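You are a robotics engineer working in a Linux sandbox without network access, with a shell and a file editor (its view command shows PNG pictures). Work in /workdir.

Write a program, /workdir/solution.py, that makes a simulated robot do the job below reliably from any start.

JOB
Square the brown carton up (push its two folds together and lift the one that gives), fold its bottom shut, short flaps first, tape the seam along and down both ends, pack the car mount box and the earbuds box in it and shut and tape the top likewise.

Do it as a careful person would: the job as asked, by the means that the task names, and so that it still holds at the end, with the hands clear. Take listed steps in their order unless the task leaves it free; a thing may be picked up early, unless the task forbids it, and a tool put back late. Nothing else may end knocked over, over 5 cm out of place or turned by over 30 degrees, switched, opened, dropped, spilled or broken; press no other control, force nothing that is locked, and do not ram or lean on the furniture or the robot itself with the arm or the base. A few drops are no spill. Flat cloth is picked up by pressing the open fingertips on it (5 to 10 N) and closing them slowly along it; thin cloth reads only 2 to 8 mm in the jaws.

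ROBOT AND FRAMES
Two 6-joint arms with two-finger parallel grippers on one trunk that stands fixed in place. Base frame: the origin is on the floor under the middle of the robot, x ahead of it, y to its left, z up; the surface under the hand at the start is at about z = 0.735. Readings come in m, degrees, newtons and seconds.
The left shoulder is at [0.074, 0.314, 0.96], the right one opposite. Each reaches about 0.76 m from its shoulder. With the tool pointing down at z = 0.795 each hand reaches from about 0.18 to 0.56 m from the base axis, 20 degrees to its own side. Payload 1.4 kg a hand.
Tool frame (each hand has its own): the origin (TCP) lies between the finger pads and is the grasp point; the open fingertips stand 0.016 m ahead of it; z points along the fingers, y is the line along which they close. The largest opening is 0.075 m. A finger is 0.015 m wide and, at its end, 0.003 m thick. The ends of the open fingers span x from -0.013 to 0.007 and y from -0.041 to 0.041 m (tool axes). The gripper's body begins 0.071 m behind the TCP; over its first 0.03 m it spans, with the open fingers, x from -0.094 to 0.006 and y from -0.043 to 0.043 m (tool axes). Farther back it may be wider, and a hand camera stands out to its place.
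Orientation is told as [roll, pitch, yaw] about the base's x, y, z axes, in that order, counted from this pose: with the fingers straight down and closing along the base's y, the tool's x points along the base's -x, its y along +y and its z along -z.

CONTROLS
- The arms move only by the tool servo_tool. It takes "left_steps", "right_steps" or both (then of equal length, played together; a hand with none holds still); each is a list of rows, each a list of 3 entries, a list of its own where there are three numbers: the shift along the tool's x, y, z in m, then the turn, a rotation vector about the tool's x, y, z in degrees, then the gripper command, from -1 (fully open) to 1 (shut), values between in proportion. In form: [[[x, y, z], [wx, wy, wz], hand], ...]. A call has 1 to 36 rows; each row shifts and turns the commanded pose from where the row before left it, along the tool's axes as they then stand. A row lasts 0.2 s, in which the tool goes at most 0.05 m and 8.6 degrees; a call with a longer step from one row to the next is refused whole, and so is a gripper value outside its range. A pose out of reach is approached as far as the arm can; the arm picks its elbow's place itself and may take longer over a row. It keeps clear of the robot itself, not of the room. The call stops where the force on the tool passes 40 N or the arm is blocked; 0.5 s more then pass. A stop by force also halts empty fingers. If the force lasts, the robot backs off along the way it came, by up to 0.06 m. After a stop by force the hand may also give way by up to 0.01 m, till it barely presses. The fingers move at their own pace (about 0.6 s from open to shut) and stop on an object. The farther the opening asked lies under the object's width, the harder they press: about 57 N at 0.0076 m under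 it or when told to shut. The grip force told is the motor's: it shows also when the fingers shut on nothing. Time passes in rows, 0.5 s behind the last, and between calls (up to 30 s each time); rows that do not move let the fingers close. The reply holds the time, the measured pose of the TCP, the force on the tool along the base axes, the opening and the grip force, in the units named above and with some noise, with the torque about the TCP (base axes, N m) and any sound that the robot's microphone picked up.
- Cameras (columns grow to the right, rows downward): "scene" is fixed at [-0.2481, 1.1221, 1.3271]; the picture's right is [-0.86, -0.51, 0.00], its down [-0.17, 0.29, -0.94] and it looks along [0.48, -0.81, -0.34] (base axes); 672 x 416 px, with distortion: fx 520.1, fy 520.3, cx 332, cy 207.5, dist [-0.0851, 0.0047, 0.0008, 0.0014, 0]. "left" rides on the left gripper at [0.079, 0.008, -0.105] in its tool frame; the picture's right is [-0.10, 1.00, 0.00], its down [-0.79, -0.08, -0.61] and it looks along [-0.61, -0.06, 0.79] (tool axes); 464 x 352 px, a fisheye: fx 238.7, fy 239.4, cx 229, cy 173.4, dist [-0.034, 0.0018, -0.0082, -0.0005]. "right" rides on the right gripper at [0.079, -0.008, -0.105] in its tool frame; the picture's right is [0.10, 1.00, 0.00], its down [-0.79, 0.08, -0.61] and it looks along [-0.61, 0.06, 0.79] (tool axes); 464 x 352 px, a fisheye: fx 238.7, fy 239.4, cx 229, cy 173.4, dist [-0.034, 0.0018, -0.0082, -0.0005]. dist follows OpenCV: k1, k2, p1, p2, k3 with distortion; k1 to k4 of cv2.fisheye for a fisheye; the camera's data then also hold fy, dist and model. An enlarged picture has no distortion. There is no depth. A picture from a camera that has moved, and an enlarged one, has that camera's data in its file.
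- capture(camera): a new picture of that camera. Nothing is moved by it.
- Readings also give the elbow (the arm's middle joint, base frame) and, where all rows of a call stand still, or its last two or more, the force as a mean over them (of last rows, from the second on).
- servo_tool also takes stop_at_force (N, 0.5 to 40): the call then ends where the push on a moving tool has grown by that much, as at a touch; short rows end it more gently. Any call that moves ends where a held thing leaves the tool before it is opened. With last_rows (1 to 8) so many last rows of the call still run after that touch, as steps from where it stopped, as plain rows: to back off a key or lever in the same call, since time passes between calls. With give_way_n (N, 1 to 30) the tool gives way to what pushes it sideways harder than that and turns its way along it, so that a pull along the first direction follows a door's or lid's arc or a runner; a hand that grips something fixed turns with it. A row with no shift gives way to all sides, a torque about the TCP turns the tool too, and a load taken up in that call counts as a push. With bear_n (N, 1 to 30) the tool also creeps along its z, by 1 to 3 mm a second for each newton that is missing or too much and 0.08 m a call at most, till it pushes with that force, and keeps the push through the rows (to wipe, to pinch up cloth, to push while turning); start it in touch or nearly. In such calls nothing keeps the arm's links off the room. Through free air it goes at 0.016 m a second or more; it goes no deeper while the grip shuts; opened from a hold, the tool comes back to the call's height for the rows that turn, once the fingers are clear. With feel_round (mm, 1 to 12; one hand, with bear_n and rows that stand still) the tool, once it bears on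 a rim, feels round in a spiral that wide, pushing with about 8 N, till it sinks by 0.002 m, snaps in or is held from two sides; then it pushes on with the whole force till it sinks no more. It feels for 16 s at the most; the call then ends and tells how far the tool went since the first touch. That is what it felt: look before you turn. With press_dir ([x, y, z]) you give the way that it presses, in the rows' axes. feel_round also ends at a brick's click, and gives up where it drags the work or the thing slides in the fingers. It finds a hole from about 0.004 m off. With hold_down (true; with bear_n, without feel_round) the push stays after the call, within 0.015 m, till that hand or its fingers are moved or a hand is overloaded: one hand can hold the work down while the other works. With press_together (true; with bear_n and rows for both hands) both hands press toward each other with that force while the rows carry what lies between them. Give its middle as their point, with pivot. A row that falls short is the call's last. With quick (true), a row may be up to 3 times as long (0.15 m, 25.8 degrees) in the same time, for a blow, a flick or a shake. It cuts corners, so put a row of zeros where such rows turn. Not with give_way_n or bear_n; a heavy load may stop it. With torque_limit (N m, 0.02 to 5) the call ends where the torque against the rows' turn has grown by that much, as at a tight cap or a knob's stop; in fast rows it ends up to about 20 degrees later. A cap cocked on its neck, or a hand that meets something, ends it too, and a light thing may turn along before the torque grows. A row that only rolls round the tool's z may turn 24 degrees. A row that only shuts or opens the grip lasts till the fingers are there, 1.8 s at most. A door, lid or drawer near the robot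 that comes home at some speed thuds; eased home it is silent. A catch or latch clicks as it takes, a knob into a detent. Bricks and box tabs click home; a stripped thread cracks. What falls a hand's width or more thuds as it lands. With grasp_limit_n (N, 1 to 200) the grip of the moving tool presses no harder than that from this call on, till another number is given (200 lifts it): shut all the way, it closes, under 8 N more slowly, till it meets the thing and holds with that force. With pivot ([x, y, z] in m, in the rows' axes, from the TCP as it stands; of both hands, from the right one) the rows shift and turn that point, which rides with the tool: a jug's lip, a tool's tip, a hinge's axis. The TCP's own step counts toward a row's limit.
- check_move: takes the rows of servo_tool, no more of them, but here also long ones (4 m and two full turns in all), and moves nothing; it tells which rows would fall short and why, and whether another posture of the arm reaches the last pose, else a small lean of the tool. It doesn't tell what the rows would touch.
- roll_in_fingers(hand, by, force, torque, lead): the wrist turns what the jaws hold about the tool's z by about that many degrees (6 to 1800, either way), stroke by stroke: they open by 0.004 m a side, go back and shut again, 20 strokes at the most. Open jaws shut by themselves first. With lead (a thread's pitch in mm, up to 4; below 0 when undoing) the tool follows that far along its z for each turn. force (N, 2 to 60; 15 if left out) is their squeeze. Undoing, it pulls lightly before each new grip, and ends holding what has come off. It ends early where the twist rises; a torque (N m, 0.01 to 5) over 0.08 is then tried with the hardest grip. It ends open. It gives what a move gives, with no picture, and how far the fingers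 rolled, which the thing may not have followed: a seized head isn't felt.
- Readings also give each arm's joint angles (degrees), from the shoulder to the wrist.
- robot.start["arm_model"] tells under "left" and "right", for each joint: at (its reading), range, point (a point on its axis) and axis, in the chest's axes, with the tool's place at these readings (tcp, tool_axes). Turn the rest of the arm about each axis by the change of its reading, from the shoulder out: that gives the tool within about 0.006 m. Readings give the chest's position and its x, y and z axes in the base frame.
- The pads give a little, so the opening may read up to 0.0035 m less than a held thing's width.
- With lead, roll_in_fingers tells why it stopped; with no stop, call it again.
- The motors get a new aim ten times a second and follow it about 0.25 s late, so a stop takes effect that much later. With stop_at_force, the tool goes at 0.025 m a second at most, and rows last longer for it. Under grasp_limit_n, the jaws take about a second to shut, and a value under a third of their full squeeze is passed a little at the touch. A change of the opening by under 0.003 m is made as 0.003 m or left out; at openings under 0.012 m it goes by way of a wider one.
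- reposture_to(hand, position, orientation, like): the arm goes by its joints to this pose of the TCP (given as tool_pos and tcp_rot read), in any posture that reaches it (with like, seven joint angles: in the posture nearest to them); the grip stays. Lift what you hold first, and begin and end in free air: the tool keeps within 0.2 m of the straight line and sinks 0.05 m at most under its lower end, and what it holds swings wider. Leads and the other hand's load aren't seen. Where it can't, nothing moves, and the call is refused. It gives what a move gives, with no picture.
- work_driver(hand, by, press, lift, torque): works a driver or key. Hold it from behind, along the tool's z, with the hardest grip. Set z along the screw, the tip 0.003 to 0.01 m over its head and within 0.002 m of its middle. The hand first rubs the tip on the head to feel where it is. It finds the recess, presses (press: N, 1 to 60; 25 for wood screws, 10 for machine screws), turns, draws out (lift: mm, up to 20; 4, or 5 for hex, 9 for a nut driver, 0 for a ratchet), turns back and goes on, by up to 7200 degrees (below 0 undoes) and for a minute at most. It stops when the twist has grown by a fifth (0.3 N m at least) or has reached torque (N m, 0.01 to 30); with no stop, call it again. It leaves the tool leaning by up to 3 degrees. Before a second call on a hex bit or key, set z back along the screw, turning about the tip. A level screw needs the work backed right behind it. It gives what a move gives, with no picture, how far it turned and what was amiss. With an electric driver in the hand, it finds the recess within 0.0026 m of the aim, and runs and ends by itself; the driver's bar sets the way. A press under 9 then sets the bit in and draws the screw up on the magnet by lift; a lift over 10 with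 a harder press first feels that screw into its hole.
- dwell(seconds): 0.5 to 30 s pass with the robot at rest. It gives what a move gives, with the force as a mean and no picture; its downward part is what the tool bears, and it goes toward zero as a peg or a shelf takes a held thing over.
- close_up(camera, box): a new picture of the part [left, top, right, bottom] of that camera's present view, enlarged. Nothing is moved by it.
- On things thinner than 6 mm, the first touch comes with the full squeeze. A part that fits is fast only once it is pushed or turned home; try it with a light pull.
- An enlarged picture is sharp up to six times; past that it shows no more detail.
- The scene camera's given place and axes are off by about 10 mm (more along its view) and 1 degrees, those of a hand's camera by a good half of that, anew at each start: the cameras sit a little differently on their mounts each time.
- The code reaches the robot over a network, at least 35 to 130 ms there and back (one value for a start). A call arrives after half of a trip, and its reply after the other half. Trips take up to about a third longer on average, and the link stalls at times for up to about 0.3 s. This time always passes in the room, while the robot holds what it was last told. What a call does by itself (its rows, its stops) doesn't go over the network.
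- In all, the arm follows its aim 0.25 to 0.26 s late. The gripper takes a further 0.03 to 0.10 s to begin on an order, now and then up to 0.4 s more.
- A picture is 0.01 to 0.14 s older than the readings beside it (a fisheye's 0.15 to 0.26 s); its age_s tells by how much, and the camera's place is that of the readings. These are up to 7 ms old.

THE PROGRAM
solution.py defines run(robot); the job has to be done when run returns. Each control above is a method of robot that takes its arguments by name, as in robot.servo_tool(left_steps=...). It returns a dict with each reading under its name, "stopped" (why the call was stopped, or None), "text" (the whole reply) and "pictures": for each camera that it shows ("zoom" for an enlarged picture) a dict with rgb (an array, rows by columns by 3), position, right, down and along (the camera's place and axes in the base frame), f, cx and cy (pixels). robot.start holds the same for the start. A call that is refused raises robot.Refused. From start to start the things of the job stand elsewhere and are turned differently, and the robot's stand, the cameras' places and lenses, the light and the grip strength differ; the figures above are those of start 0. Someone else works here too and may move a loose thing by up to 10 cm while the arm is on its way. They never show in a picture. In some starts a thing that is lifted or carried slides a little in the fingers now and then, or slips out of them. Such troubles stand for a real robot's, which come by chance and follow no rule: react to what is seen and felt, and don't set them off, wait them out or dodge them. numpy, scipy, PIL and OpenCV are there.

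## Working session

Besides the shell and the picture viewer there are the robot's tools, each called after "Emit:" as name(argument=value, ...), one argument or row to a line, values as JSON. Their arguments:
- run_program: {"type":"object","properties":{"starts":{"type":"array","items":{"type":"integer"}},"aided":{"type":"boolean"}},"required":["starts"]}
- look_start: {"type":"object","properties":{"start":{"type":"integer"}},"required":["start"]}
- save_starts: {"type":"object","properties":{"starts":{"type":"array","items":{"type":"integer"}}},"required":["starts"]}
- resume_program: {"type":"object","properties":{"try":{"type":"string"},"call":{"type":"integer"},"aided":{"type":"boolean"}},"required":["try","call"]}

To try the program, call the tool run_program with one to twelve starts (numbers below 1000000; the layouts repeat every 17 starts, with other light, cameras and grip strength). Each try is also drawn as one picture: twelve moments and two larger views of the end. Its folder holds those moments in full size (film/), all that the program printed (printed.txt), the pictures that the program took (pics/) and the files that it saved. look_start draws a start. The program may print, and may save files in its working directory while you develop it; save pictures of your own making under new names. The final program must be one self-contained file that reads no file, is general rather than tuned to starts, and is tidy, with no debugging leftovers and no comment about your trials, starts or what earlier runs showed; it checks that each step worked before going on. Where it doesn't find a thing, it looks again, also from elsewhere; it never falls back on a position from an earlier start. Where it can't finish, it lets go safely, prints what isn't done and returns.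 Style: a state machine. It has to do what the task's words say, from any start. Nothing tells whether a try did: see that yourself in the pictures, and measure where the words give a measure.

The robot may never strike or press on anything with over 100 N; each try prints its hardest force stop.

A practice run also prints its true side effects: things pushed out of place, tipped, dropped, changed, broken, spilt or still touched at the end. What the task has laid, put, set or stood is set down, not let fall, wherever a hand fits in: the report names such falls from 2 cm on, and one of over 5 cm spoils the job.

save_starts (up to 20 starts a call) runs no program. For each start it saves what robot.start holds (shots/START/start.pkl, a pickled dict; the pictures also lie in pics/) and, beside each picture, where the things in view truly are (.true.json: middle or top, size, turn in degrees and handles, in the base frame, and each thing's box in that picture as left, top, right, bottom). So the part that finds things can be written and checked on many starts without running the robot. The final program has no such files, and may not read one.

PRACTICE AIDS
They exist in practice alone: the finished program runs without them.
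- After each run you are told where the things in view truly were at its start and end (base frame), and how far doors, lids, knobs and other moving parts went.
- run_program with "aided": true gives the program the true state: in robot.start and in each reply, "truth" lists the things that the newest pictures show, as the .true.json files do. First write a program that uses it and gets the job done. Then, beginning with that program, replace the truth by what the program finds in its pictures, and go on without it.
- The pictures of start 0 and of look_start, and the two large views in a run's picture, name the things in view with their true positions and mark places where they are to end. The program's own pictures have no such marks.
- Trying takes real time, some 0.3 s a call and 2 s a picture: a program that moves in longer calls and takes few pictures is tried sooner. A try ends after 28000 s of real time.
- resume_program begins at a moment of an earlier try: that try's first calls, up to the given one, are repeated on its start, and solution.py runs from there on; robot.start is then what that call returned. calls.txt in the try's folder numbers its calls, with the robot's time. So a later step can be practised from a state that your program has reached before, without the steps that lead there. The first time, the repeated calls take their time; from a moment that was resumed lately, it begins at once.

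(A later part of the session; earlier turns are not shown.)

```bash
cd /workdir && sed -n 1,420p p/40_job.py
```

```text
# ---------------------------------------------------------------- the job

REST = (0, 5, 100, 70, 90, 0)
SURVEY = (((0, 5, 100, 70, 90, 0), (12, 15, 95, 39, 66, -70)),
          ((-15, -5, 141, 24, 53, -23), (37, -1, 106, 53, 109, 30)),
          ((2, 18, 93, 53, 44, -29), (7, -7, 141, 15, 52, -26)),
          ((14, 39, 50, 71, 45, 58), (-3, -7, 127, 62, 55, -91)),
          ((26, -5, 131, 22, 74, 22), (-10, 35, 89, 69, 49, 17)),
          ((35, -12, 123, 43, 61, -47), (0, 5, 100, 70, 90, 0)))
NEAR, FAR = (.12, .12, 40), (.2, .26, 90)       # how far from its last place a thing is looked for
CAMERA = vec(.079, 0, -.105)
GUN = 'tape gun'
GUN_REST = vec(.39, -.44, 55)       # here the right hand can take the gun either way round
ROLLER, ROLLER_RADIUS = vec(.2235, -.034, 0), .012
WIDTHS = {GUN: .023, 'car mount box': .054, 'earbuds box': .054}      # as the jaws read them
# For packing: how far behind its middle a box is gripped, the hand's pitch, and the box's offset in the carton.
PACKING = {'car mount box': (.03, 6, -.008), 'earbuds box': (.02, 0, -.01)}

# The pose of a held thing's own axes in the tool's.
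Held = namedtuple('Held', 'name at axes')


class Job:
    """The state machine. Each state does one step, checks it, and names the state to come."""

    def __init__(self, robot):
        self.body = Body(robot)
        self.eyes = Eyes(self.body)
        self.left, self.right = self.arms = self.body.arms
        self.board = self.bench = self.carton = self.gun_home = None
        self.places = {}        # (x, y, yaw) of the boxes and the gun
        self.held = {arm: None for arm in self.arms}
        self.packed, self.ends_taped = [], 0

    # ------------------------------------------------------------ looking

    def viewpoint(self, arm, target, azimuth, slope):
        """The pose with the camera on the target that looks most nearly this way and is easy to reach."""
        for swing, dip, distance in itertools.product((0, 15, -15, -30), (0, -8, 8, -16), (.38, .33, .44)):
            way = heading(-arm.side * (azimuth + swing)) * cos(slope + dip) - UP * sin(slope + dip)
            view = Goal(target - way * distance, rpy(0, slope + dip - 72, atan2(way[1], way[0])), OPEN, at=CAMERA)
            if arm.ease(view) > 8 and view.p[1] * arm.side > .15:
                return view
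        return arm.posture(REST, OPEN)

    def look(self, target, azimuth, slope=48, arms=None):
        arms = arms or self.arms
        self.body.fly({arm: self.viewpoint(arm, target, azimuth, slope) for arm in arms})
        self.views = [self.eyes.take(arm) for arm in arms]

    def find_carton(self, *stances, arms=None):
        """Looks for the carton as it was last known, or as one of the stances given; first near
        its place, then from other sides and all over the table."""
        stances, best = stances or [self.carton], (0, None)
        for azimuth, spans in ((60, NEAR), (80, NEAR), (40, FAR), (70, FAR)):
            self.look(stances[0].centre + UP * .02, azimuth, arms=arms)
            best = max(best, self.match(stances, spans), key=lambda found: found[0])
            if best[0] > .55:
                self.carton = best[1]
                return self.carton
        raise Trouble('the carton is not seen as it should stand')

    def match(self, stances, spans):
        """The share of the edges shown for the stance that suits the last views best, and that stance."""
        found = []
        for stance in stances:
            x, quality = self.eyes.locate(self.views, lambda *x: Carton(*x, *stance[4:]).blocks(), stance[:4],
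                                          [.01 if stance.shear < 5 else 8], spans)
            found.append((quality, Carton(*x, *stance[4:])))
            if quality > .8:
                break
        return max(found, key=lambda match: match[0])

    def on_carton(self, middle, spans):
        """What the last views show of a patch, given from the carton's top toward the left, away and up."""
        carton = self.carton
        points = carton.top + grid(middle, spans, [.005] * 3) @ vec(carton.left, carton.away, UP)
        return visible(self.views, points, carton.blocks())

    def taped(self, along, up, spans):
        """Whether a patch in line with the seam is redder than the card beside it."""
        strip, *bare = (self.on_carton((along, across, up), spans) @ (2, 1, 0) for across in (0, -.05, .05))
        bare = np.concatenate(bare)
        return len(strip) > 0 and len(bare) > 0 and np.mean(strip > np.median(bare) + .035) > .85

    def strip_shows(self):
        """Whether tape is seen down the right end and along the seam to beyond its middle."""
        seam = self.taped(-.04, CARD, (.06, .01, 0))
        for azimuth in (85, 70, 50):
            self.look(self.carton.top, azimuth, 34, [self.right])
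            seam = seam or self.taped(-.04, CARD, (.06, .01, 0))
            if seam and self.taped(-HALF_LENGTH - .002, -.022, (0, .01, .01)):
                return True
        return False

    def holds(self, name):
        """Whether the last views show this box in the open carton."""
        height = sum(BOXES[other][1][2] for other in {*self.packed, name})
        seen = self.on_carton((0, 0, height - HEIGHT), (.1, .065, 0))
        return (likeness(seen, COLOURS[BOXES[name][0]]) > .5).sum() > 20

    def floor(self, points):
        """The height of the board or the table under each point; nan off the table."""
        x, y, _ = ((np.atleast_2d(points) - vec(*self.board[:2], 0)) @ turn(UP * self.board[2])).T
        table = np.where((abs(x - .15) < .41) & (abs(y) < .58), BOARD_TOP - .006, np.nan)
        return np.where((abs(x) < .23) & (abs(y) < .49), BOARD_TOP, table)

    def origin(self, name, place):
        """The middle of a box's foot, or of the gun's handle."""
        floor = np.nan_to_num(self.floor(vec(*place[:2], 0))[0], nan=BOARD_TOP)
        return vec(*place[:2], BOARD_TOP + .029 if name == GUN else floor)

    def spot(self, name, views, guess, spans):
        """The place of a box or the gun in these views, or None."""
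        height = self.origin(name, guess)[2]

        def build(x, y, yaw, z):
            return gun_blocks(vec(x, y, z), turn(UP * yaw)) if name == GUN else box_blocks(name, x, y, yaw, z)

        place, quality = self.eyes.locate(views, build, (*guess, height), [.008], spans)
        return vec(*place[:2], wrap(place[2])) if quality > .45 else None

    def search(self, arm, name):
        """Looks for a box or the gun all over this arm's side of the table."""
        views = []
        for q in (REST, (-35, 0, 110, 55, 90, 0), (35, 0, 110, 55, 90, 0), (0, -15, 130, 25, 90, 0)):
            self.body.fly({arm: arm.posture(q, OPEN)})
            views.append(self.eyes.take(arm))
            place = self.spot(name, views, (.42, .3 * arm.side, 0), (.26, .4, 175))
            if place is not None:
                return place
        raise Trouble(f'the {name} is not found')

    # ------------------------------------------------------------ picking and placing

    def pick(self, arm, name, holds):
        """Takes a thing by the easiest of holds(place), looking at it again as the hand comes down."""
        heights = [.11, .055]
        for _ in range(8):
            if self.places.get(name) is None:
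                self.places[name] = self.search(arm, name)
            place = self.places[name]
            hold = max(holds(place), key=lambda goal: arm.ease(goal, backed(goal, .11)))
            if not heights:
                break
            self.body.move({arm: backed(hold, heights[0])}, .25, by_joints=len(heights) > 1)
            seen = self.places[name] = self.spot(name, [self.eyes.take(arm)], place, NEAR)
            if seen is not None and norm((seen - place)[:2]) < .018 and abs(wrap(seen[2] - place[2])) < 12:
                heights.pop(0)
            elif len(heights) < 2:
                heights = [.11, .055]
                self.body.move({arm: backed(hold, .11)})
        else:
            raise Trouble(f'the {name} does not stay where it is seen')
        self.body.move({arm: backed(hold, .025)}, .1)
        self.body.settle(arm)
        self.body.move({arm: hold}, .06)
        self.body.grip(arm, SHUT, 6, grasp_limit_n=200 if name == GUN else 30)
        if abs(arm.opening - WIDTHS[name]) > .007:
            self.body.grip(arm, OPEN, grasp_limit_n=200)
            self.body.move({arm: backed(hold, .11)})
            raise Trouble(f'the {name} was missed')
        p, R = arm.pose(ZERO)
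        way = heading(place[2])
        axes = frame(UP - R[:, 1] * R[2, 1], x=way - R[:, 1] * (R[:, 1] @ way))
        self.held[arm] = Held(name, R.T @ (self.origin(name, place) - p) * vec(1, 0, 1), R.T @ axes)
        self.weigh(arm)

    def weigh(self, arm):
        held = self.held[arm]
        weight, centre = {GUN: (4.1, vec(.12, .01, 0)), 'car mount box': (1.5, ZERO),
                          'earbuds box': (.6, ZERO)}[held.name] if held else (0, ZERO)
        arm.weight, arm.weight_at = weight, held.at + held.axes @ centre if held else ZERO

    def carried(self, arm, p, axes, push=ZERO, at=ZERO):
        """The goal that brings the point `at` of the held thing to p, and its axes to `axes`."""
        held = self.held[arm]
        return Goal(p, axes @ held.axes.T, SHUT, push, held.at + held.axes @ at)

    def resting(self, arm, place):
        return self.carried(arm, self.origin(self.held[arm].name, place), turn(UP * place[2]))

    def let_go(self, arm, goal):
        """Lowers what is held the last bit, till it stands, and opens the hand."""
        self.body.move({arm: raised(goal, .02)}, .1)
        self.body.settle(arm)
        self.body.move({arm: goal}, .04)
        self.held[arm] = None
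        self.weigh(arm)
        self.body.move({arm: goal._replace(push=-UP * 1.5)}, .04)
        self.body.grip(arm, OPEN, grasp_limit_n=200)

    def put(self, arm, place):
        name, goal = self.held[arm].name, self.resting(arm, place)
        self.body.move({arm: backed(goal, .07)}, .15)
        self.let_go(arm, goal)
        self.places[name] = np.array(place)
        self.body.move({arm: backed(goal, .11)._replace(grip=OPEN)})

    def shift(self, arm, place):
        """Moves what was just picked to another place on the table."""
        p, R = arm.pose()
        self.body.move({arm: [Goal(p + UP * .02, R), backed(Goal(p + UP * .02, R), .06)]})
        self.put(arm, place)

    def box_holds(self, name, place, back, pitch):
        p = self.origin(name, place) + UP * (BOXES[name][1][2] - .016)
        return [Goal(p - heading(yaw) * back, rpy(0, pitch, yaw), OPEN) for yaw in (place[2], place[2] + 180)]

    def gun_holds(self, place, nose, leans):
        """Grips of the handle with the gun's nose toward the tool's x (1) or away from it (-1)."""
        axes = turn(UP * place[2])
        p = self.origin(GUN, place) + axes @ vec(.03, 0, 0)
        return [Goal(p, axes @ np.diag([nose, -nose, -1]) @ turn(Y * lean * nose), OPEN, at=ZERO) for lean in leans]

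    def pick_gun(self, nose, leans):
        self.pick(self.right, GUN, lambda place: self.gun_holds(place, nose, leans))

    def rest(self, *arms):
        self.body.fly({arm: arm.posture(REST) for arm in arms})

    # ------------------------------------------------------------ states: making room

    def survey(self):
        views = []
        for pair in SURVEY:
            self.body.fly({arm: arm.posture(q, OPEN) for arm, q in zip(self.arms, pair)})
            views += [self.eyes.take(arm) for arm in self.arms]
        flat, self.board, quality = self.eyes.calibrate(views)
        if quality < .5:
            raise Trouble('the flat carton and the board are not seen clearly')
        self.carton = Carton(*flat, 2.0, False, UNFOLDED, UNFOLDED)
        self.right.wall = self.board[1] - .6
        self.bench = vec(.435, np.clip(self.board[1], -.135, -.085) + .11, 0)
        for name in BOXES:
            self.places[name] = self.spot(name, views[0::2], (.42, .17, 0), (.25, .3, 175))
        self.places[GUN] = self.spot(GUN, views[1::2], (.38, -.56, 10), (.2, .27, 60))
        return 'make_room'

    def outline(self, name, place, margin):
        corners = grid(ZERO, np.r_[BOXES[name][1][:2] / 2 + margin, 0], np.r_[BOXES[name][1][:2] / 2 + margin, 1])
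        return moved(corners, np.array([place]))[0]

    def in_the_way(self, name, place, margin=0):
        x, y, _ = (self.outline(name, place, margin) - self.bench).T
        return ((abs(x) < .16) & (y < .2)).any()

    def box_ease(self, name, place, back, pitch):
        return max(self.left.ease(hold, backed(hold, .11)) for hold in self.box_holds(name, place, back, pitch))

    def packable(self, name, place):
        return self.box_ease(name, place, *PACKING[name][:2])

    def parking_place(self, name):
        """The nearest level, free place out of the way from which a box can be packed, and the hand's
        pitch for taking it there."""
        now = self.places[name]
        pitches = {pitch: self.box_ease(name, now, 0, pitch) for pitch in (15, 0, -12, -24, -36)}
        wanted = min(8, max(pitches.values()))
        for place in sorted(grid((.4, .27, 15), (.2, .21, 75), (.02, .01, 30)), key=lambda place: norm((place - now)[:2])):
            if (np.ptp(self.floor(self.outline(name, place, .008))) == 0 and not self.in_the_way(name, place, .01)
                    and all(norm((place - self.places[other])[:2]) > .125 for other in BOXES if other != name)
                    and self.packable(name, place) > 8):
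                ease, pitch = max((min(ease, self.box_ease(name, place, 0, pitch)), pitch) for pitch, ease in pitches.items())
                if ease >= wanted:
                    return place, pitch
        raise Trouble(f'there is no room for the {name}')

    def make_room(self):
        """Moves the boxes aside where they would be hit, or could not be taken as packing needs."""
        arm = self.left
        for name in BOXES:
            if self.places[name] is None:
                self.places[name] = self.search(arm, name)
        for name in BOXES:
            if self.in_the_way(name, self.places[name]) or self.packable(name, self.places[name]) < 4:
                place, pitch = self.parking_place(name)
                self.pick(arm, name, lambda place: self.box_holds(name, place, 0, pitch))
                self.shift(arm, max((place, place + (0, 0, 180)), key=lambda way: arm.ease(self.resting(arm, way))))
        return 'place_flat'

    def slide(self, step, handle, height):
        """Two fingertips press on the carton, `handle` to either side of its middle, and slide it
        by a step (x, y, yaw)."""
        carton = self.carton
        middle = level(carton.centre) + UP * height

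        def spot(arm, share):
            return middle + vec(*step[:2], 0) * share + turn(UP * step[2] * share) @ handle * arm.side

        def finger(arm, share, force=0, drag=0):
            ahead = unit(spot(arm, share + .01) - spot(arm, share))
            return arm.pointing(spot(arm, share), push=ahead * drag - UP * force)

        self.body.fly({arm: raised(finger(arm, 0), .06) for arm in self.arms})
        self.body.move({arm: [finger(arm, 0), finger(arm, 0, 5)] for arm in self.arms}, .1)
        self.body.move({arm: [finger(arm, share, 5, 2) for share in np.linspace(0, 1, 7)] for arm in self.arms}, .07)
        self.body.insist([{arm: finger(arm, 1, 5, 2) for arm in self.arms}], .04)
        self.body.move({arm: [finger(arm, 1, force) for force in (5, 3.5, 2, 1, 0)] + [raised(finger(arm, 1), .06)]
                        for arm in self.arms})
        self.carton = Carton(*(step + carton[:3]), *carton[3:])

    def place_flat(self):
        """Slides the flat carton to where both hands reach it well."""
        for _ in range(7):
            flat = self.find_carton()
            step = vec(self.bench[0], self.bench[1] - .11, -90) - flat[:3]
            if (abs(step) < (.018, .02, 7)).all():
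                return 'square'
            if abs(step[2]) > 20:       # its corners swing wide, and must stay clear of what is behind the board
                step[0] = min(step[0], self.board[0] + .025 - flat.x)
            step *= min(1, 45 / (abs(step[2]) + 1), .15 / norm(step[:2]))
            way = heading(90 - step[2] / 2)
            self.slide(step, way / max(abs(way @ flat.left) / .165, abs(way @ flat.away) / .1, 1 / .145), BOARD_TOP + .012)
        raise Trouble('the flat carton does not slide into place')

    # ------------------------------------------------------------ states: squaring up

    def square(self):
        """Pushes the two folds together and lifts the right one, till the walls lean the other way.
        They only give when pushed at the height of their hinges. With the hands resting on the
        board, the fingers' lean and gap put a tip just there."""
        carton, left, right = self.carton, self.left, self.right
        u, yaw = carton.left, carton.yaw + 90

        def finger(arm, p, push=ZERO, lean=40):
            return Goal(p, rpy(-lean, 0, yaw), SHUT, push) if arm is left else Goal(p, rpy(35, 0, yaw), gap(.01), push)

        def diagonal(shear):
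            """From the left fold to the right one."""
            return UP * WIDTH * sin(shear) - u * (LENGTH + WIDTH * cos(shear))

        def squeeze(reach, force, lean=40):
            push = unit(reach) * force
            return {left: finger(left, stop, level(push) * .8 - UP * 3, lean), right: finger(right, stop + reach, -push)}

        def span():
            return norm(left.pose()[0] - right.pose()[0])

        first = diagonal(carton.shear)
        beside = {arm: level(carton.centre - (first / 2 - u * off) * arm.side) + UP * BOARD_TOP
                  for arm, off in ((left, .018), (right, .026))}
        self.body.fly({arm: finger(arm, p + UP * (.075 + first[2])) for arm, p in beside.items()})
        self.body.move({arm: finger(arm, p + UP * .02) for arm, p in beside.items()})
        self.body.move({arm: finger(arm, p - UP * .002, -UP * 3) for arm, p in beside.items()}, .03)
        stop, start = left.pose()[0] - UP * .002, right.pose()[0] + UP * max(0, first[2] - .016)
        self.body.move({left: finger(left, stop, -u * 2 - UP * 3),
                        right: [finger(right, start + UP * .002), finger(right, start + UP * .002 + u * .04, u)]}, .04)
        start = vec(*right.pose()[0][:2], start[2])
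        self.body.move({right: [finger(right, start, u * force - UP * 3 * (first[2] < .016)) for force in (1, 4)]}, .04)
        stop, shut = vec(*left.pose()[0][:2], stop[2]), span()
        for force in (6, 7.5, 9, 11, 13, 15.5, 18, 21):
            tilt = max(min(force * 2.5 - 9, 15), atan2(first[2], -first @ u))
            self.body.move(squeeze((UP * sin(tilt) - u * cos(tilt)) * shut, force), .05)
            if span() < shut - .012 - force * .0006:
                break
        else:
            self.body.move(in_turn(*[squeeze(unit(first) * shut, force) for force in (7, 0)]), .05)
            raise Trouble('the carton does not open')
        self.body.move(in_turn(*[squeeze(diagonal(shear), force, lean) for shear, force, lean in (
            (50, 9, 40), (70, 7, 40), (90, 6, 44), (105, 5, 51), (120, 5, 58)) if shear > carton.shear + 15]), .07)
        self.body.wait(10)
        self.body.move(in_turn(squeeze(diagonal(100), 2, 58), squeeze(diagonal(80) * 1.07, 0, 58)), .08)
        self.body.move({left: Goal(stop + u * .08 + UP * .14, rpy(-40, -10, yaw)),
                        right: finger(right, stop + diagonal(75) + UP * .09)})
        x, y, _ = stop - u * .005 + diagonal(70) / 2
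        self.carton = carton._replace(x=x, y=y, shear=70)
        return 'ease_creases'

    def ease_creases(self):
        """Leans the walls far over for a while, so that they spring back to square."""
        carton = self.find_carton(*[self.carton._replace(shear=shear) for shear in (80, 65, 50)])
        u, arm = carton.left, self.right
        floor = carton.centre - WIDTH / 2 * (UP * sin(carton.shear) - u * cos(carton.shear))

        def finger(angle, force, lift=0):
            p = floor - u * (.03 + WIDTH * cos(angle)) + UP * (WIDTH * sin(angle) + CARD + lift)
            return Goal(p, rpy(15, -12, carton.yaw + 90), SHUT, -UP * force)

        self.body.fly({self.left: self.left.posture(REST), arm: finger(carton.shear, 0, .05)})
        self.body.move({arm: [finger(carton.shear, 0), finger(carton.shear, 4), finger(100, 4.5),
                              finger(117, 4.5), finger(137, 6)]}, .06)
        self.body.wait(15)
        self.body.move({arm: [finger(115, 1.5), finger(100, 0), finger(90, 0, .015)]}, .04)
        self.body.move({arm: finger(90, 0, .07)})
        x, y, _ = floor
        carton = self.find_carton(*[carton._replace(x=x, y=y, shear=shear) for shear in (90, 75, 55)])
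        if carton.shear < 85:
            raise Trouble('the carton does not stay square')
        return 'tip_up'

    def tip_up(self):
        """Pinches the upper flap on the robot's side and stands the carton on its other end."""
        carton, arm = self.carton, self.right
        shut, foot = carton.near == FOLDED, self.bench[0] - .09
        depth, hang, aside = (HEIGHT / 2 + CARD, 60, .005) if shut else (HEIGHT / 2 + FLAP, 50, self.bench[1] - .035)

        def pinch(tilt, edge, bend, lift, grip, swing=40):
            """`edge` is where the lower edge of the other end stands."""
            axes = turn(UP * (carton.yaw + 90) * (1 - tilt / 90)) @ turn(Y * tilt)
            centre = vec(edge, carton.y if tilt < 46 else aside, BOARD_TOP + lift) + turn(Y * tilt) @ vec(-depth, 0, .078)
            way, normal = axes @ vec(-cos(bend), 0, -sin(bend)), axes @ vec(-sin(bend), 0, cos(bend))
            return Goal(centre + axes @ vec(-.051, 0, .0765) + way * .048,
                        frame(-way * cos(swing) + axes[:, 1] * sin(swing), y=-normal), grip, at=ZERO)

        edge = carton.x + depth
        hold = pinch(0, edge, -22, -.004, OPEN, 30)
        behind = hold._replace(p=hold.p - hold.R[:, 2] * .06)
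        self.body.fly({self.left: self.left.posture(REST), arm: raised(behind, .05)})
        self.body.move({arm: raised(behind, -.02)})
        self.body.move({arm: [raised(hold, -.012), hold]}, .075)
        self.body.grip(arm, SHUT, 5)
        self.body.move({arm: [pinch(20, edge - .025, -18, -.005, SHUT), pinch(45, foot + .08, -15, .004, SHUT),
                              pinch(hang, foot, -15, .006, SHUT), pinch(hang, foot, -15, -.018, SHUT),
                              pinch(72, foot, -5, -.016, SHUT)]}, .07)
        self.body.grip(arm, .45, 3)
        upright = pinch(92, foot, 12, -.005, .45)
        self.body.move({arm: [pinch(82, foot, 5, -.005, .45), upright]}, .05)
```

```bash
cd /workdir && sed -n 421,793p p/40_job.py
```

```text
        self.body.move({arm: upright._replace(p=upright.p - upright.R[:, 2] * .08 + UP * .01)})
        standing = Carton(self.bench[0], aside + .025, -90, 94, True, UNFOLDED, carton.near)
        if not self.find_carton(standing, carton).standing:
            raise Trouble('the carton did not come to stand')
        return 'pack' if shut else 'fold_short_flaps'

    # ------------------------------------------------------------ states: shutting an opening

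    def fold_short_flaps(self):
        """Presses them far down into the carton, so that they spring back to level."""
        carton = self.carton

        def hinge(arm):
            return carton.left * arm.side * .112 - UP * .004, carton.left * arm.side

        def finger(arm, fold, moment=0, off=.006):
            p, normal = carton.on_flap(*hinge(arm), fold, .055, off)
            inward = np.interp(fold, (0, 60, 110, 145), (35, 30, 20, 16))
            return Goal(p, carton.leaning(arm, inward, np.interp(fold, (0, 110), (15, 10))), SHUT, -normal * moment / .055)

        def folds():
            return [carton.fold_at(*hinge(arm), arm.pose()[0]) for arm in self.arms]

        self.body.fly({arm: raised(finger(arm, 0, off=.035), .06) for arm in self.arms})
        self.body.move({arm: finger(arm, 0, off=.035) for arm in self.arms})
        self.body.move({arm: [finger(arm, 0)] + [finger(arm, fold, .35) for fold in (20, 45, 70, 90)]
                        for arm in self.arms}, .06)
        if min(folds()) > 60:
            self.body.move({arm: [finger(arm, fold, .35) for fold in (110, 128, 143)] for arm in self.arms}, .06)
            self.body.wait(10)
        deepest = min(folds())
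        self.body.move({arm: [finger(arm, fold, off=off) for fold, off in ((135, .006), (110, .01), (85, .02), (60, .04))
                              if fold < deepest] + [raised(finger(arm, 0, off=.02), .06)] for arm in self.arms}, .12)
        if deepest < 135:
            self.find_carton(*[carton._replace(near=(0, fold, 0, fold)) for fold in (0, 30, 60)])
            raise Trouble('the short flaps do not go down')
        self.find_carton(carton._replace(near=SHORT_IN, shear=92))
        return 'fold_long_flaps'

    def fold_long_flaps(self):
        """The right hand draws the far flap down while the left one braces the carton, and then
        holds the carton by that flap while the left one pushes the near flap down."""
        carton, left, right = self.carton, self.left, self.right

        def hinge(arm):
            return -carton.away * arm.side * .0765, -carton.away * arm.side

        def finger(arm, fold, force=0, off=.005):
            p, normal = carton.on_flap(*hinge(arm), fold, np.interp(fold, (0, 40, 90), (.059, .064, .06)), off)
            forward = np.interp(fold, (0, 90), (22, 4) if arm is right else (-10, 0))
            return Goal(p + carton.left * arm.side * .022, carton.leaning(arm, 45, forward), SHUT, -normal * force)

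        def brace(push, off=.004):
            p = carton.on_flap(*hinge(left), 0, -.008, off)[0]
            return Goal(p - carton.left * .03, carton.leaning(left, 38, 32), SHUT, -level(push))

        def anchor(push):
            return Goal(pinned, carton.leaning(right, 36), SHUT, -UP * 8.5 - level(push) * .75)

        def fold(arm, other, hold):
            def stage(*flap):
                return {arm: finger(arm, *flap), other: hold(finger(arm, *flap).push)}

            self.body.move(stage(0, 1), .06)
            self.body.insist([stage(angle, 6) for angle in (18, 36, 54)], .05)
            self.body.move(in_turn(stage(72, 7), stage(90, 9.5)), .05)
            miss = arm.pose()[0] - finger(arm, 90).p
            return miss[2] < .008 and norm(miss) < .025

        self.body.fly({left: raised(brace(ZERO, .045), .1), right: raised(finger(right, 0, off=.035), .04)})
        self.body.move({left: brace(ZERO, .025), right: finger(right, 0, off=.03)})
        self.body.settle(left, right)
        away = [brace(ZERO, .03), raised(brace(ZERO, .045), .1)]
        if fold(right, left, brace):
            pinned = right.pose()[0]
            self.body.move({left: [brace(ZERO, .03), finger(left, 0, off=.035)], right: anchor(ZERO)})
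            if fold(left, right, anchor):
                self.body.wait(8)
            away = [finger(left, 70, off=.01), raised(finger(left, 50, off=.035), .05)]
        self.body.move({left: away, right: [finger(right, 70, off=.01), raised(finger(right, 50, off=.035), .05)]}, .1)
        if min(self.find_long_flaps()) < 20:
            raise Trouble('the long flaps do not go down')
        return 'tape' if self.gun_home is not None else 'turn_gun'

    def find_long_flaps(self):
        folds = itertools.product((53, 10), (97,), (53, 10), (97,))
        return self.find_carton(*[self.carton._replace(near=near) for near in folds]).near[::2]

    def turn_gun(self):
        """The gun can only be taken the wrong way round where it lies, so it is first laid down turned."""
        self.rest(self.right)
        self.pick_gun(-1, (10, 20, 30, 40))
        if self.gun_home is None:
            self.gun_home = self.places[GUN]
        self.shift(self.right, GUN_REST)
        self.rest(self.right)
        return 'tape'

    def holding(self, lift, force, opening):
        """The left hand's open fingers on the two long flaps."""
        carton = self.carton
        return Goal(carton.top + carton.left * .05 + UP * (.004 + lift), carton.leaning(self.left, 38), gap(opening),
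                    -UP * force)

    def tape(self):
        """Runs a strip up the right end and along the seam, while the left hand holds the flaps down."""
        left, right = self.arms
        self.body.fly({left: backed(self.holding(.06, 0, .07), .04)})
        self.body.move({left: [self.holding(.05, 0, .07), self.holding(.03, 0, .07), self.holding(.015, 6, .06),
                               self.holding(0, 15, .045)]}, .07)
        if left.pose()[0][2] > self.carton.top[2] + .016:
            raise Trouble('the long flaps do not lie down')
        self.find_carton(self.carton._replace(near=FOLDED), arms=[right])
        self.rest(right)
        self.pick_gun(1, [25])
        self.body.move({right: raised(self.resting(right, self.places[GUN]), .1)})
        self.run_strip()
        self.lay_gun_down()
        self.find_carton(self.carton, self.carton._replace(near=SPRUNG))
        if not self.strip_shows():
            raise Trouble('the tape has not stuck')
        self.ends_taped += 1
        if self.ends_taped % 2:
            return 'spin'
        return 'return_gun' if self.packed else 'turn_over'

    def gun_upright(self, p, lean, push=ZERO):
        """The goal with the roller at p; the lean is the handle's, toward the left."""
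        u = self.carton.left
        return self.carried(self.right, p, frame(cross(UP, u), x=-UP * cos(lean) - u * sin(lean)), push, ROLLER)

    def gun_aloft(self):
        return self.gun_upright(vec(.44, -.27, .93), -45)

    def run_strip(self):
        left, right = self.arms
        carton, r = self.carton, ROLLER_RADIUS
        corner = carton.top + UP * CARD / 2 - carton.left * HALF_LENGTH
        axes, fix = np.stack([carton.left, UP, carton.away], 1), vec(0, 0, 0)

        def roll(along, up, lean, press=(0, 0), speed=.06, slack=.03):
            """One move of the roller, counted from the corner. What it is off by, where it does not
            press, is taken out in the next. Gives where it has got to."""
            aim, free = vec(along, up, 0), vec(*press, 0) == 0
            goal = self.gun_upright(corner + axes @ (aim + fix * free), lean, axes[:, :2] @ press)
            self.body.move({right: goal}, speed)
            reached = (right.pose(goal.at)[0] - corner) @ axes
            fix[:] = np.clip(fix + .6 * (aim - reached), -.025, .025) * free
            if norm(aim - reached) > slack:
                raise Trouble('the roller has left its way')
            return reached

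        self.body.fly({right: self.gun_aloft()})
        roll(-.05, -.045, -42, speed=.15)
        roll(-.025, -.048, -42)
        self.body.sounds = ''
        for up in (-.048, -.031, -.015, -.002):
            roll(-r, up, -42, (4.5, 0), slack=.05)
        if not any(roll(-.008, r + .004, -38, (1, 0))[1] > r - .002 for _ in range(4)):
            raise Trouble('the roller does not get over the edge')
        if not any(roll(.008, r + .002, -27)[0] > .004 for _ in range(4)):
            raise Trouble('the roller does not get over the edge')
        roll(.016, r, -20, (0, -3))
        for along in (.04, .068, .095):
            roll(along, r, -15, (0, -6))
        self.body.move({left: [self.holding(0, 0, .045), self.holding(.06, 0, .045)]}, .1)
        self.body.fly({left: left.posture((-20, 5, 100, 70, 90, 0))})
        for along in (.13, .17, .2, .22):
            roll(along, r, -15, (0, -6.5))
        unrolled = 'rip' in self.body.sounds
        roll(.222, r, -20, (0, -1))
        for along, up, lean in ((.25, r, -30), (.275, .016, -38), (.3, .028, -46), (.325, .028, -48), (.345, .01, -52)):
            if unrolled and 'snap' not in self.body.sounds:
                roll(along, up, lean, (0, -1), slack=.08)
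        self.body.move({right: [self.gun_upright(corner + axes @ (along, .08, 0), -35) for along in (.27, 0)]}, .2)
        self.body.move({right: self.gun_aloft()}, .2)

    def lay_gun_down(self):
        self.body.fly({self.right: raised(self.resting(self.right, GUN_REST), .1)})
        self.put(self.right, GUN_REST)
        self.rest(self.right)

    def spin(self):
        """Turns the carton end for end, bit by bit, and keeps it in the middle."""
        for _ in range(9):
            carton = self.carton
            to_go, astray = 90 - carton.yaw, vec(self.bench[0] - .01, 0, 0) - level(carton.top)
            if abs(to_go) < 7 and (abs(astray) < (.028, .05, 1)).all():
                self.carton = carton._replace(yaw=carton.yaw - 180)
                return 'tape'
            self.twist(np.clip(to_go, -62, 62) if abs(to_go) >= 7 else -40, astray)
        raise Trouble('the carton does not turn round')

    def twist(self, angle, shift):
        """Two fingertips on opposite walls turn the standing carton, and shift it as far as that allows."""
        carton, sense = self.carton, np.sign(angle)
        pegs = []
        for k in range(4):
            out = turn(UP * 90 * k) @ carton.away
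            depth, lever = (HALF_LENGTH, .04) if k % 2 else (HALF_WIDTH, .07)
            spot = out * depth + cross(UP, out) * sense * lever
            pegs.append(((atan2(spot[1], spot[0] * sense) - 25) % 360, lever, out, spot))
        ahead, lever, out, spot = min(pegs, key=lambda peg: peg[0])     # so that the arms stay side by side
        angle = sense * min(abs(angle), 137 - ahead)
        middles, most = [carton.top], abs(angle) * lever * .0012
        for share in np.linspace(0, 1, 9)[1:]:
            way = turn(UP * angle * share) @ out
            middles.append(middles[-1] + way * np.clip(way @ (carton.top + shift - middles[-1]), -most, most))

        def peg(arm, k, off=0):
            turned = turn(UP * angle * k / 8) * arm.side
            return arm.against(middles[k] + turned @ (spot + out * off), turned @ out, 0 if off else 1)

        self.body.fly({arm: raised(peg(arm, 0, .018), .055) for arm in self.arms})
        self.body.move({arm: peg(arm, 0, .018) for arm in self.arms})
        self.body.settle(*self.arms)
        self.body.move({arm: [peg(arm, k) for k in range(9)] for arm in self.arms}, .06)
        self.body.move({arm: [peg(arm, 8, .018), raised(peg(arm, 8, .018), .055)] for arm in self.arms})
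        self.find_carton(Carton(*middles[-1][:2], carton.yaw + angle, *carton[3:]))

    # ------------------------------------------------------------ states: turning over and packing

    def turn_over(self):
        """Two fingertips on the end walls make an axle, on which the carton swings onto its side.
        They only hold there with the hands nearly level."""
        carton = self.carton
        lying = Carton(self.bench[0] + .025, .02, -90, 90, False, FOLDED, UNFOLDED)
        axle = carton.centre - carton.away * .046 + UP * .002

        def clamp(arm, slant, p, stance, force=7, off=.004):
            inward = -stance.left * arm.side
            axes = frame(inward * cos(slant) + stance.away * sin(slant) - UP * .2, x=stance.away - UP * .5)
            return Goal(p - inward * (HALF_LENGTH + off), axes, SHUT, inward * force)

        def rolled(tilt, lift=0):
            return vec(lying.x - .127, lying.y, BOARD_TOP + lift) + turn(Y * tilt) @ vec(-.125, 0, .129), lying

        def go(*stages, speed=.04):
            self.body.move({arm: [clamp(arm, slants[arm], *stage) for stage in stages] for arm in self.arms}, speed)

        slants = {arm: max(range(14, 34, 3), key=lambda slant: arm.ease(
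            clamp(arm, slant, axle, carton, 0, .025), clamp(arm, slant, *rolled(60)))) for arm in self.arms}
        self.body.fly({arm: clamp(arm, slants[arm], axle + UP * .1, carton, 0, .03) for arm in self.arms})
        go((axle, carton, 0, .025), speed=.15)
        self.body.settle(*self.arms)
        go((axle, carton, 0), (axle, carton), (axle + vec(.02, 0, .035), carton), (axle + vec(.025, 0, .06), carton))
        go(rolled(60, .01), rolled(70), rolled(80, -.002), rolled(90, -.005), (*rolled(90, -.005), 0))
        go((*rolled(90), 0, .025), (*rolled(90, .12), 0, .035), speed=.15)
        if self.find_carton(lying, carton).standing:
            raise Trouble('the carton did not tip over')
        return 'tip_up'

    def pack(self):
        """Sets the next box down across the middle of the carton, clear of the short flaps' swing."""
        arm, name = self.left, list(BOXES)[len(self.packed)]
        back, pitch, offset = PACKING[name]
        carton = self.carton
        self.rest(*self.arms)
        self.pick(arm, name, lambda place: self.box_holds(name, place, back, pitch))
        floor = BOARD_TOP + CARD + sum(BOXES[other][1][2] for other in self.packed)
        way = carton.away * -np.sign(self.held[arm].axes[0, 0])

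        def inside(foot, tilt):
            return self.carried(arm, level(carton.centre + carton.away * offset) + UP * foot,
                                turn(-carton.left * tilt) @ frame(UP, x=way))

        p, R = arm.pose()
        self.body.move({arm: Goal(p + UP * .1, R)})
        over = inside(.955, 14 + pitch)
        self.body.fly({arm: over._replace(p=vec(.36, .25, .955))})
        self.body.move({arm: over})
        self.body.settle(arm)
        self.body.move({arm: [inside(.88, 6 + pitch), inside(floor + .05, 2)]}, .1)
        self.let_go(arm, inside(floor, 0))
        self.body.move({arm: [goal._replace(grip=gap(.07)) for goal in (
            Goal(*self.above(carton, .86, 0)), Goal(*self.above(carton, .96, 14)))]})
        self.find_carton()
        if not self.holds(name):
            self.places[name] = None
            raise Trouble(f'the {name} is not in the carton')
        self.packed.append(name)
        return 'pack' if len(self.packed) < len(BOXES) else 'fold_short_flaps'

    @staticmethod
    def above(carton, height, tilt):
        return level(carton.centre - carton.away * .034) + UP * height, rpy(0, -tilt, carton.yaw + 90)

    def return_gun(self):
        self.rest(*self.arms)
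        self.pick_gun(-1, [max((10, 20, 30, 40), key=lambda lean: min(
            self.right.ease(*self.gun_holds(place, -1, [lean])) for place in (self.gun_home, self.places[GUN])))])
        self.shift(self.right, self.gun_home)
        self.rest(self.right)
        return None

    # ------------------------------------------------------------ the machine

    def clear_hands(self):
        """Takes the hands clear and puts down what they hold."""
        for arm in self.arms:
            if self.held[arm] and arm.opening < WIDTHS[self.held[arm].name] - .01:
                self.places[self.held[arm].name] = self.held[arm] = None
                self.weigh(arm)
            here = Goal(*arm.pose())
            self.body.move({arm: here._replace(grip=SHUT if self.held[arm] else min(arm.grip, gap(.012)))}, .05)
            clear = raised(here, max(0, min(.12, .97 - here.p[2])))
            self.body.move({arm: max(clear, backed(raised(here, .04), .04), key=lambda goal: min(arm.ease(goal), 0))}, .1)
        for arm in self.arms:
            if self.held[arm]:
                name = self.held[arm].name
                place = GUN_REST if name == GUN else self.places[name]
                self.body.fly({arm: raised(self.resting(arm, place), .2 if name in BOXES else .1)})
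                self.put(arm, place)
        self.body.fly({arm: arm.posture(REST, OPEN) for arm in self.arms})

    def make_safe(self):
        for _ in range(3):
            if not isinstance(self.attempt(self.clear_hands), Trouble):
                return

    def take_stock(self, state):
        """Looks how things stand after a step has failed, and names the state that suits that."""
        known = self.carton
        if state in ('survey', 'make_room', 'turn_gun', 'return_gun'):
            return state
        if state in ('place_flat', 'square', 'ease_creases', 'tip_up') and not self.ends_taped:
            lying = known._replace(standing=False)
            carton = self.find_carton(known, *[lying._replace(shear=shear) for shear in (2, 60, 90)],
                                      known._replace(standing=True, shear=90))
            return ('fold_short_flaps' if carton.standing else 'place_flat' if carton.shear < 25 else
                    'ease_creases' if carton.shear < 85 else 'tip_up')
        if state in ('turn_over', 'tip_up'):
            carton = self.find_carton(known, *[Carton(*known[:4], *stance) for stance in (
                (True, FOLDED, UNFOLDED), (False, FOLDED, UNFOLDED), (True, UNFOLDED, FOLDED))])
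            return 'tip_up' if not carton.standing else 'turn_over' if carton.near == FOLDED else 'pack'
        if state == 'fold_long_flaps':
            return state if max(self.find_long_flaps()) > 20 else 'fold_short_flaps'
        self.find_carton()
        if state == 'pack' and self.holds(list(BOXES)[len(self.packed)]):
            self.packed.append(list(BOXES)[len(self.packed)])
            return 'pack' if len(self.packed) < len(BOXES) else 'fold_short_flaps'
        return state

    def attempt(self, step, *arguments):
        """What a step gives, or the trouble that it ran into."""
        try:
            return step(*arguments)
        except (Trouble, self.body.robot.Refused) as trouble:
            return Trouble(str(trouble))

    def run(self, state='survey'):
        failures = Counter()
        while state:
            outcome = self.attempt(getattr(self, state))
            while isinstance(outcome, Trouble):
                print(f'{state}: {outcome}')
                failures[state, self.ends_taped] += 1
                self.make_safe()
                if failures[state, self.ends_taped] > 3:
                    return self.give_up(state)
                outcome = self.attempt(self.take_stock, state)
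            state = outcome

    def give_up(self, state):
        if self.gun_home is not None and state != 'return_gun':
            if isinstance(self.attempt(self.return_gun), Trouble):
                self.make_safe()
        print(f'Not done: stuck at "{state}", with {self.ends_taped} of 4 seam ends taped and '
              f'{len(self.packed)} of {len(BOXES)} boxes packed.')


def run(robot):
    Job(robot).run()
```

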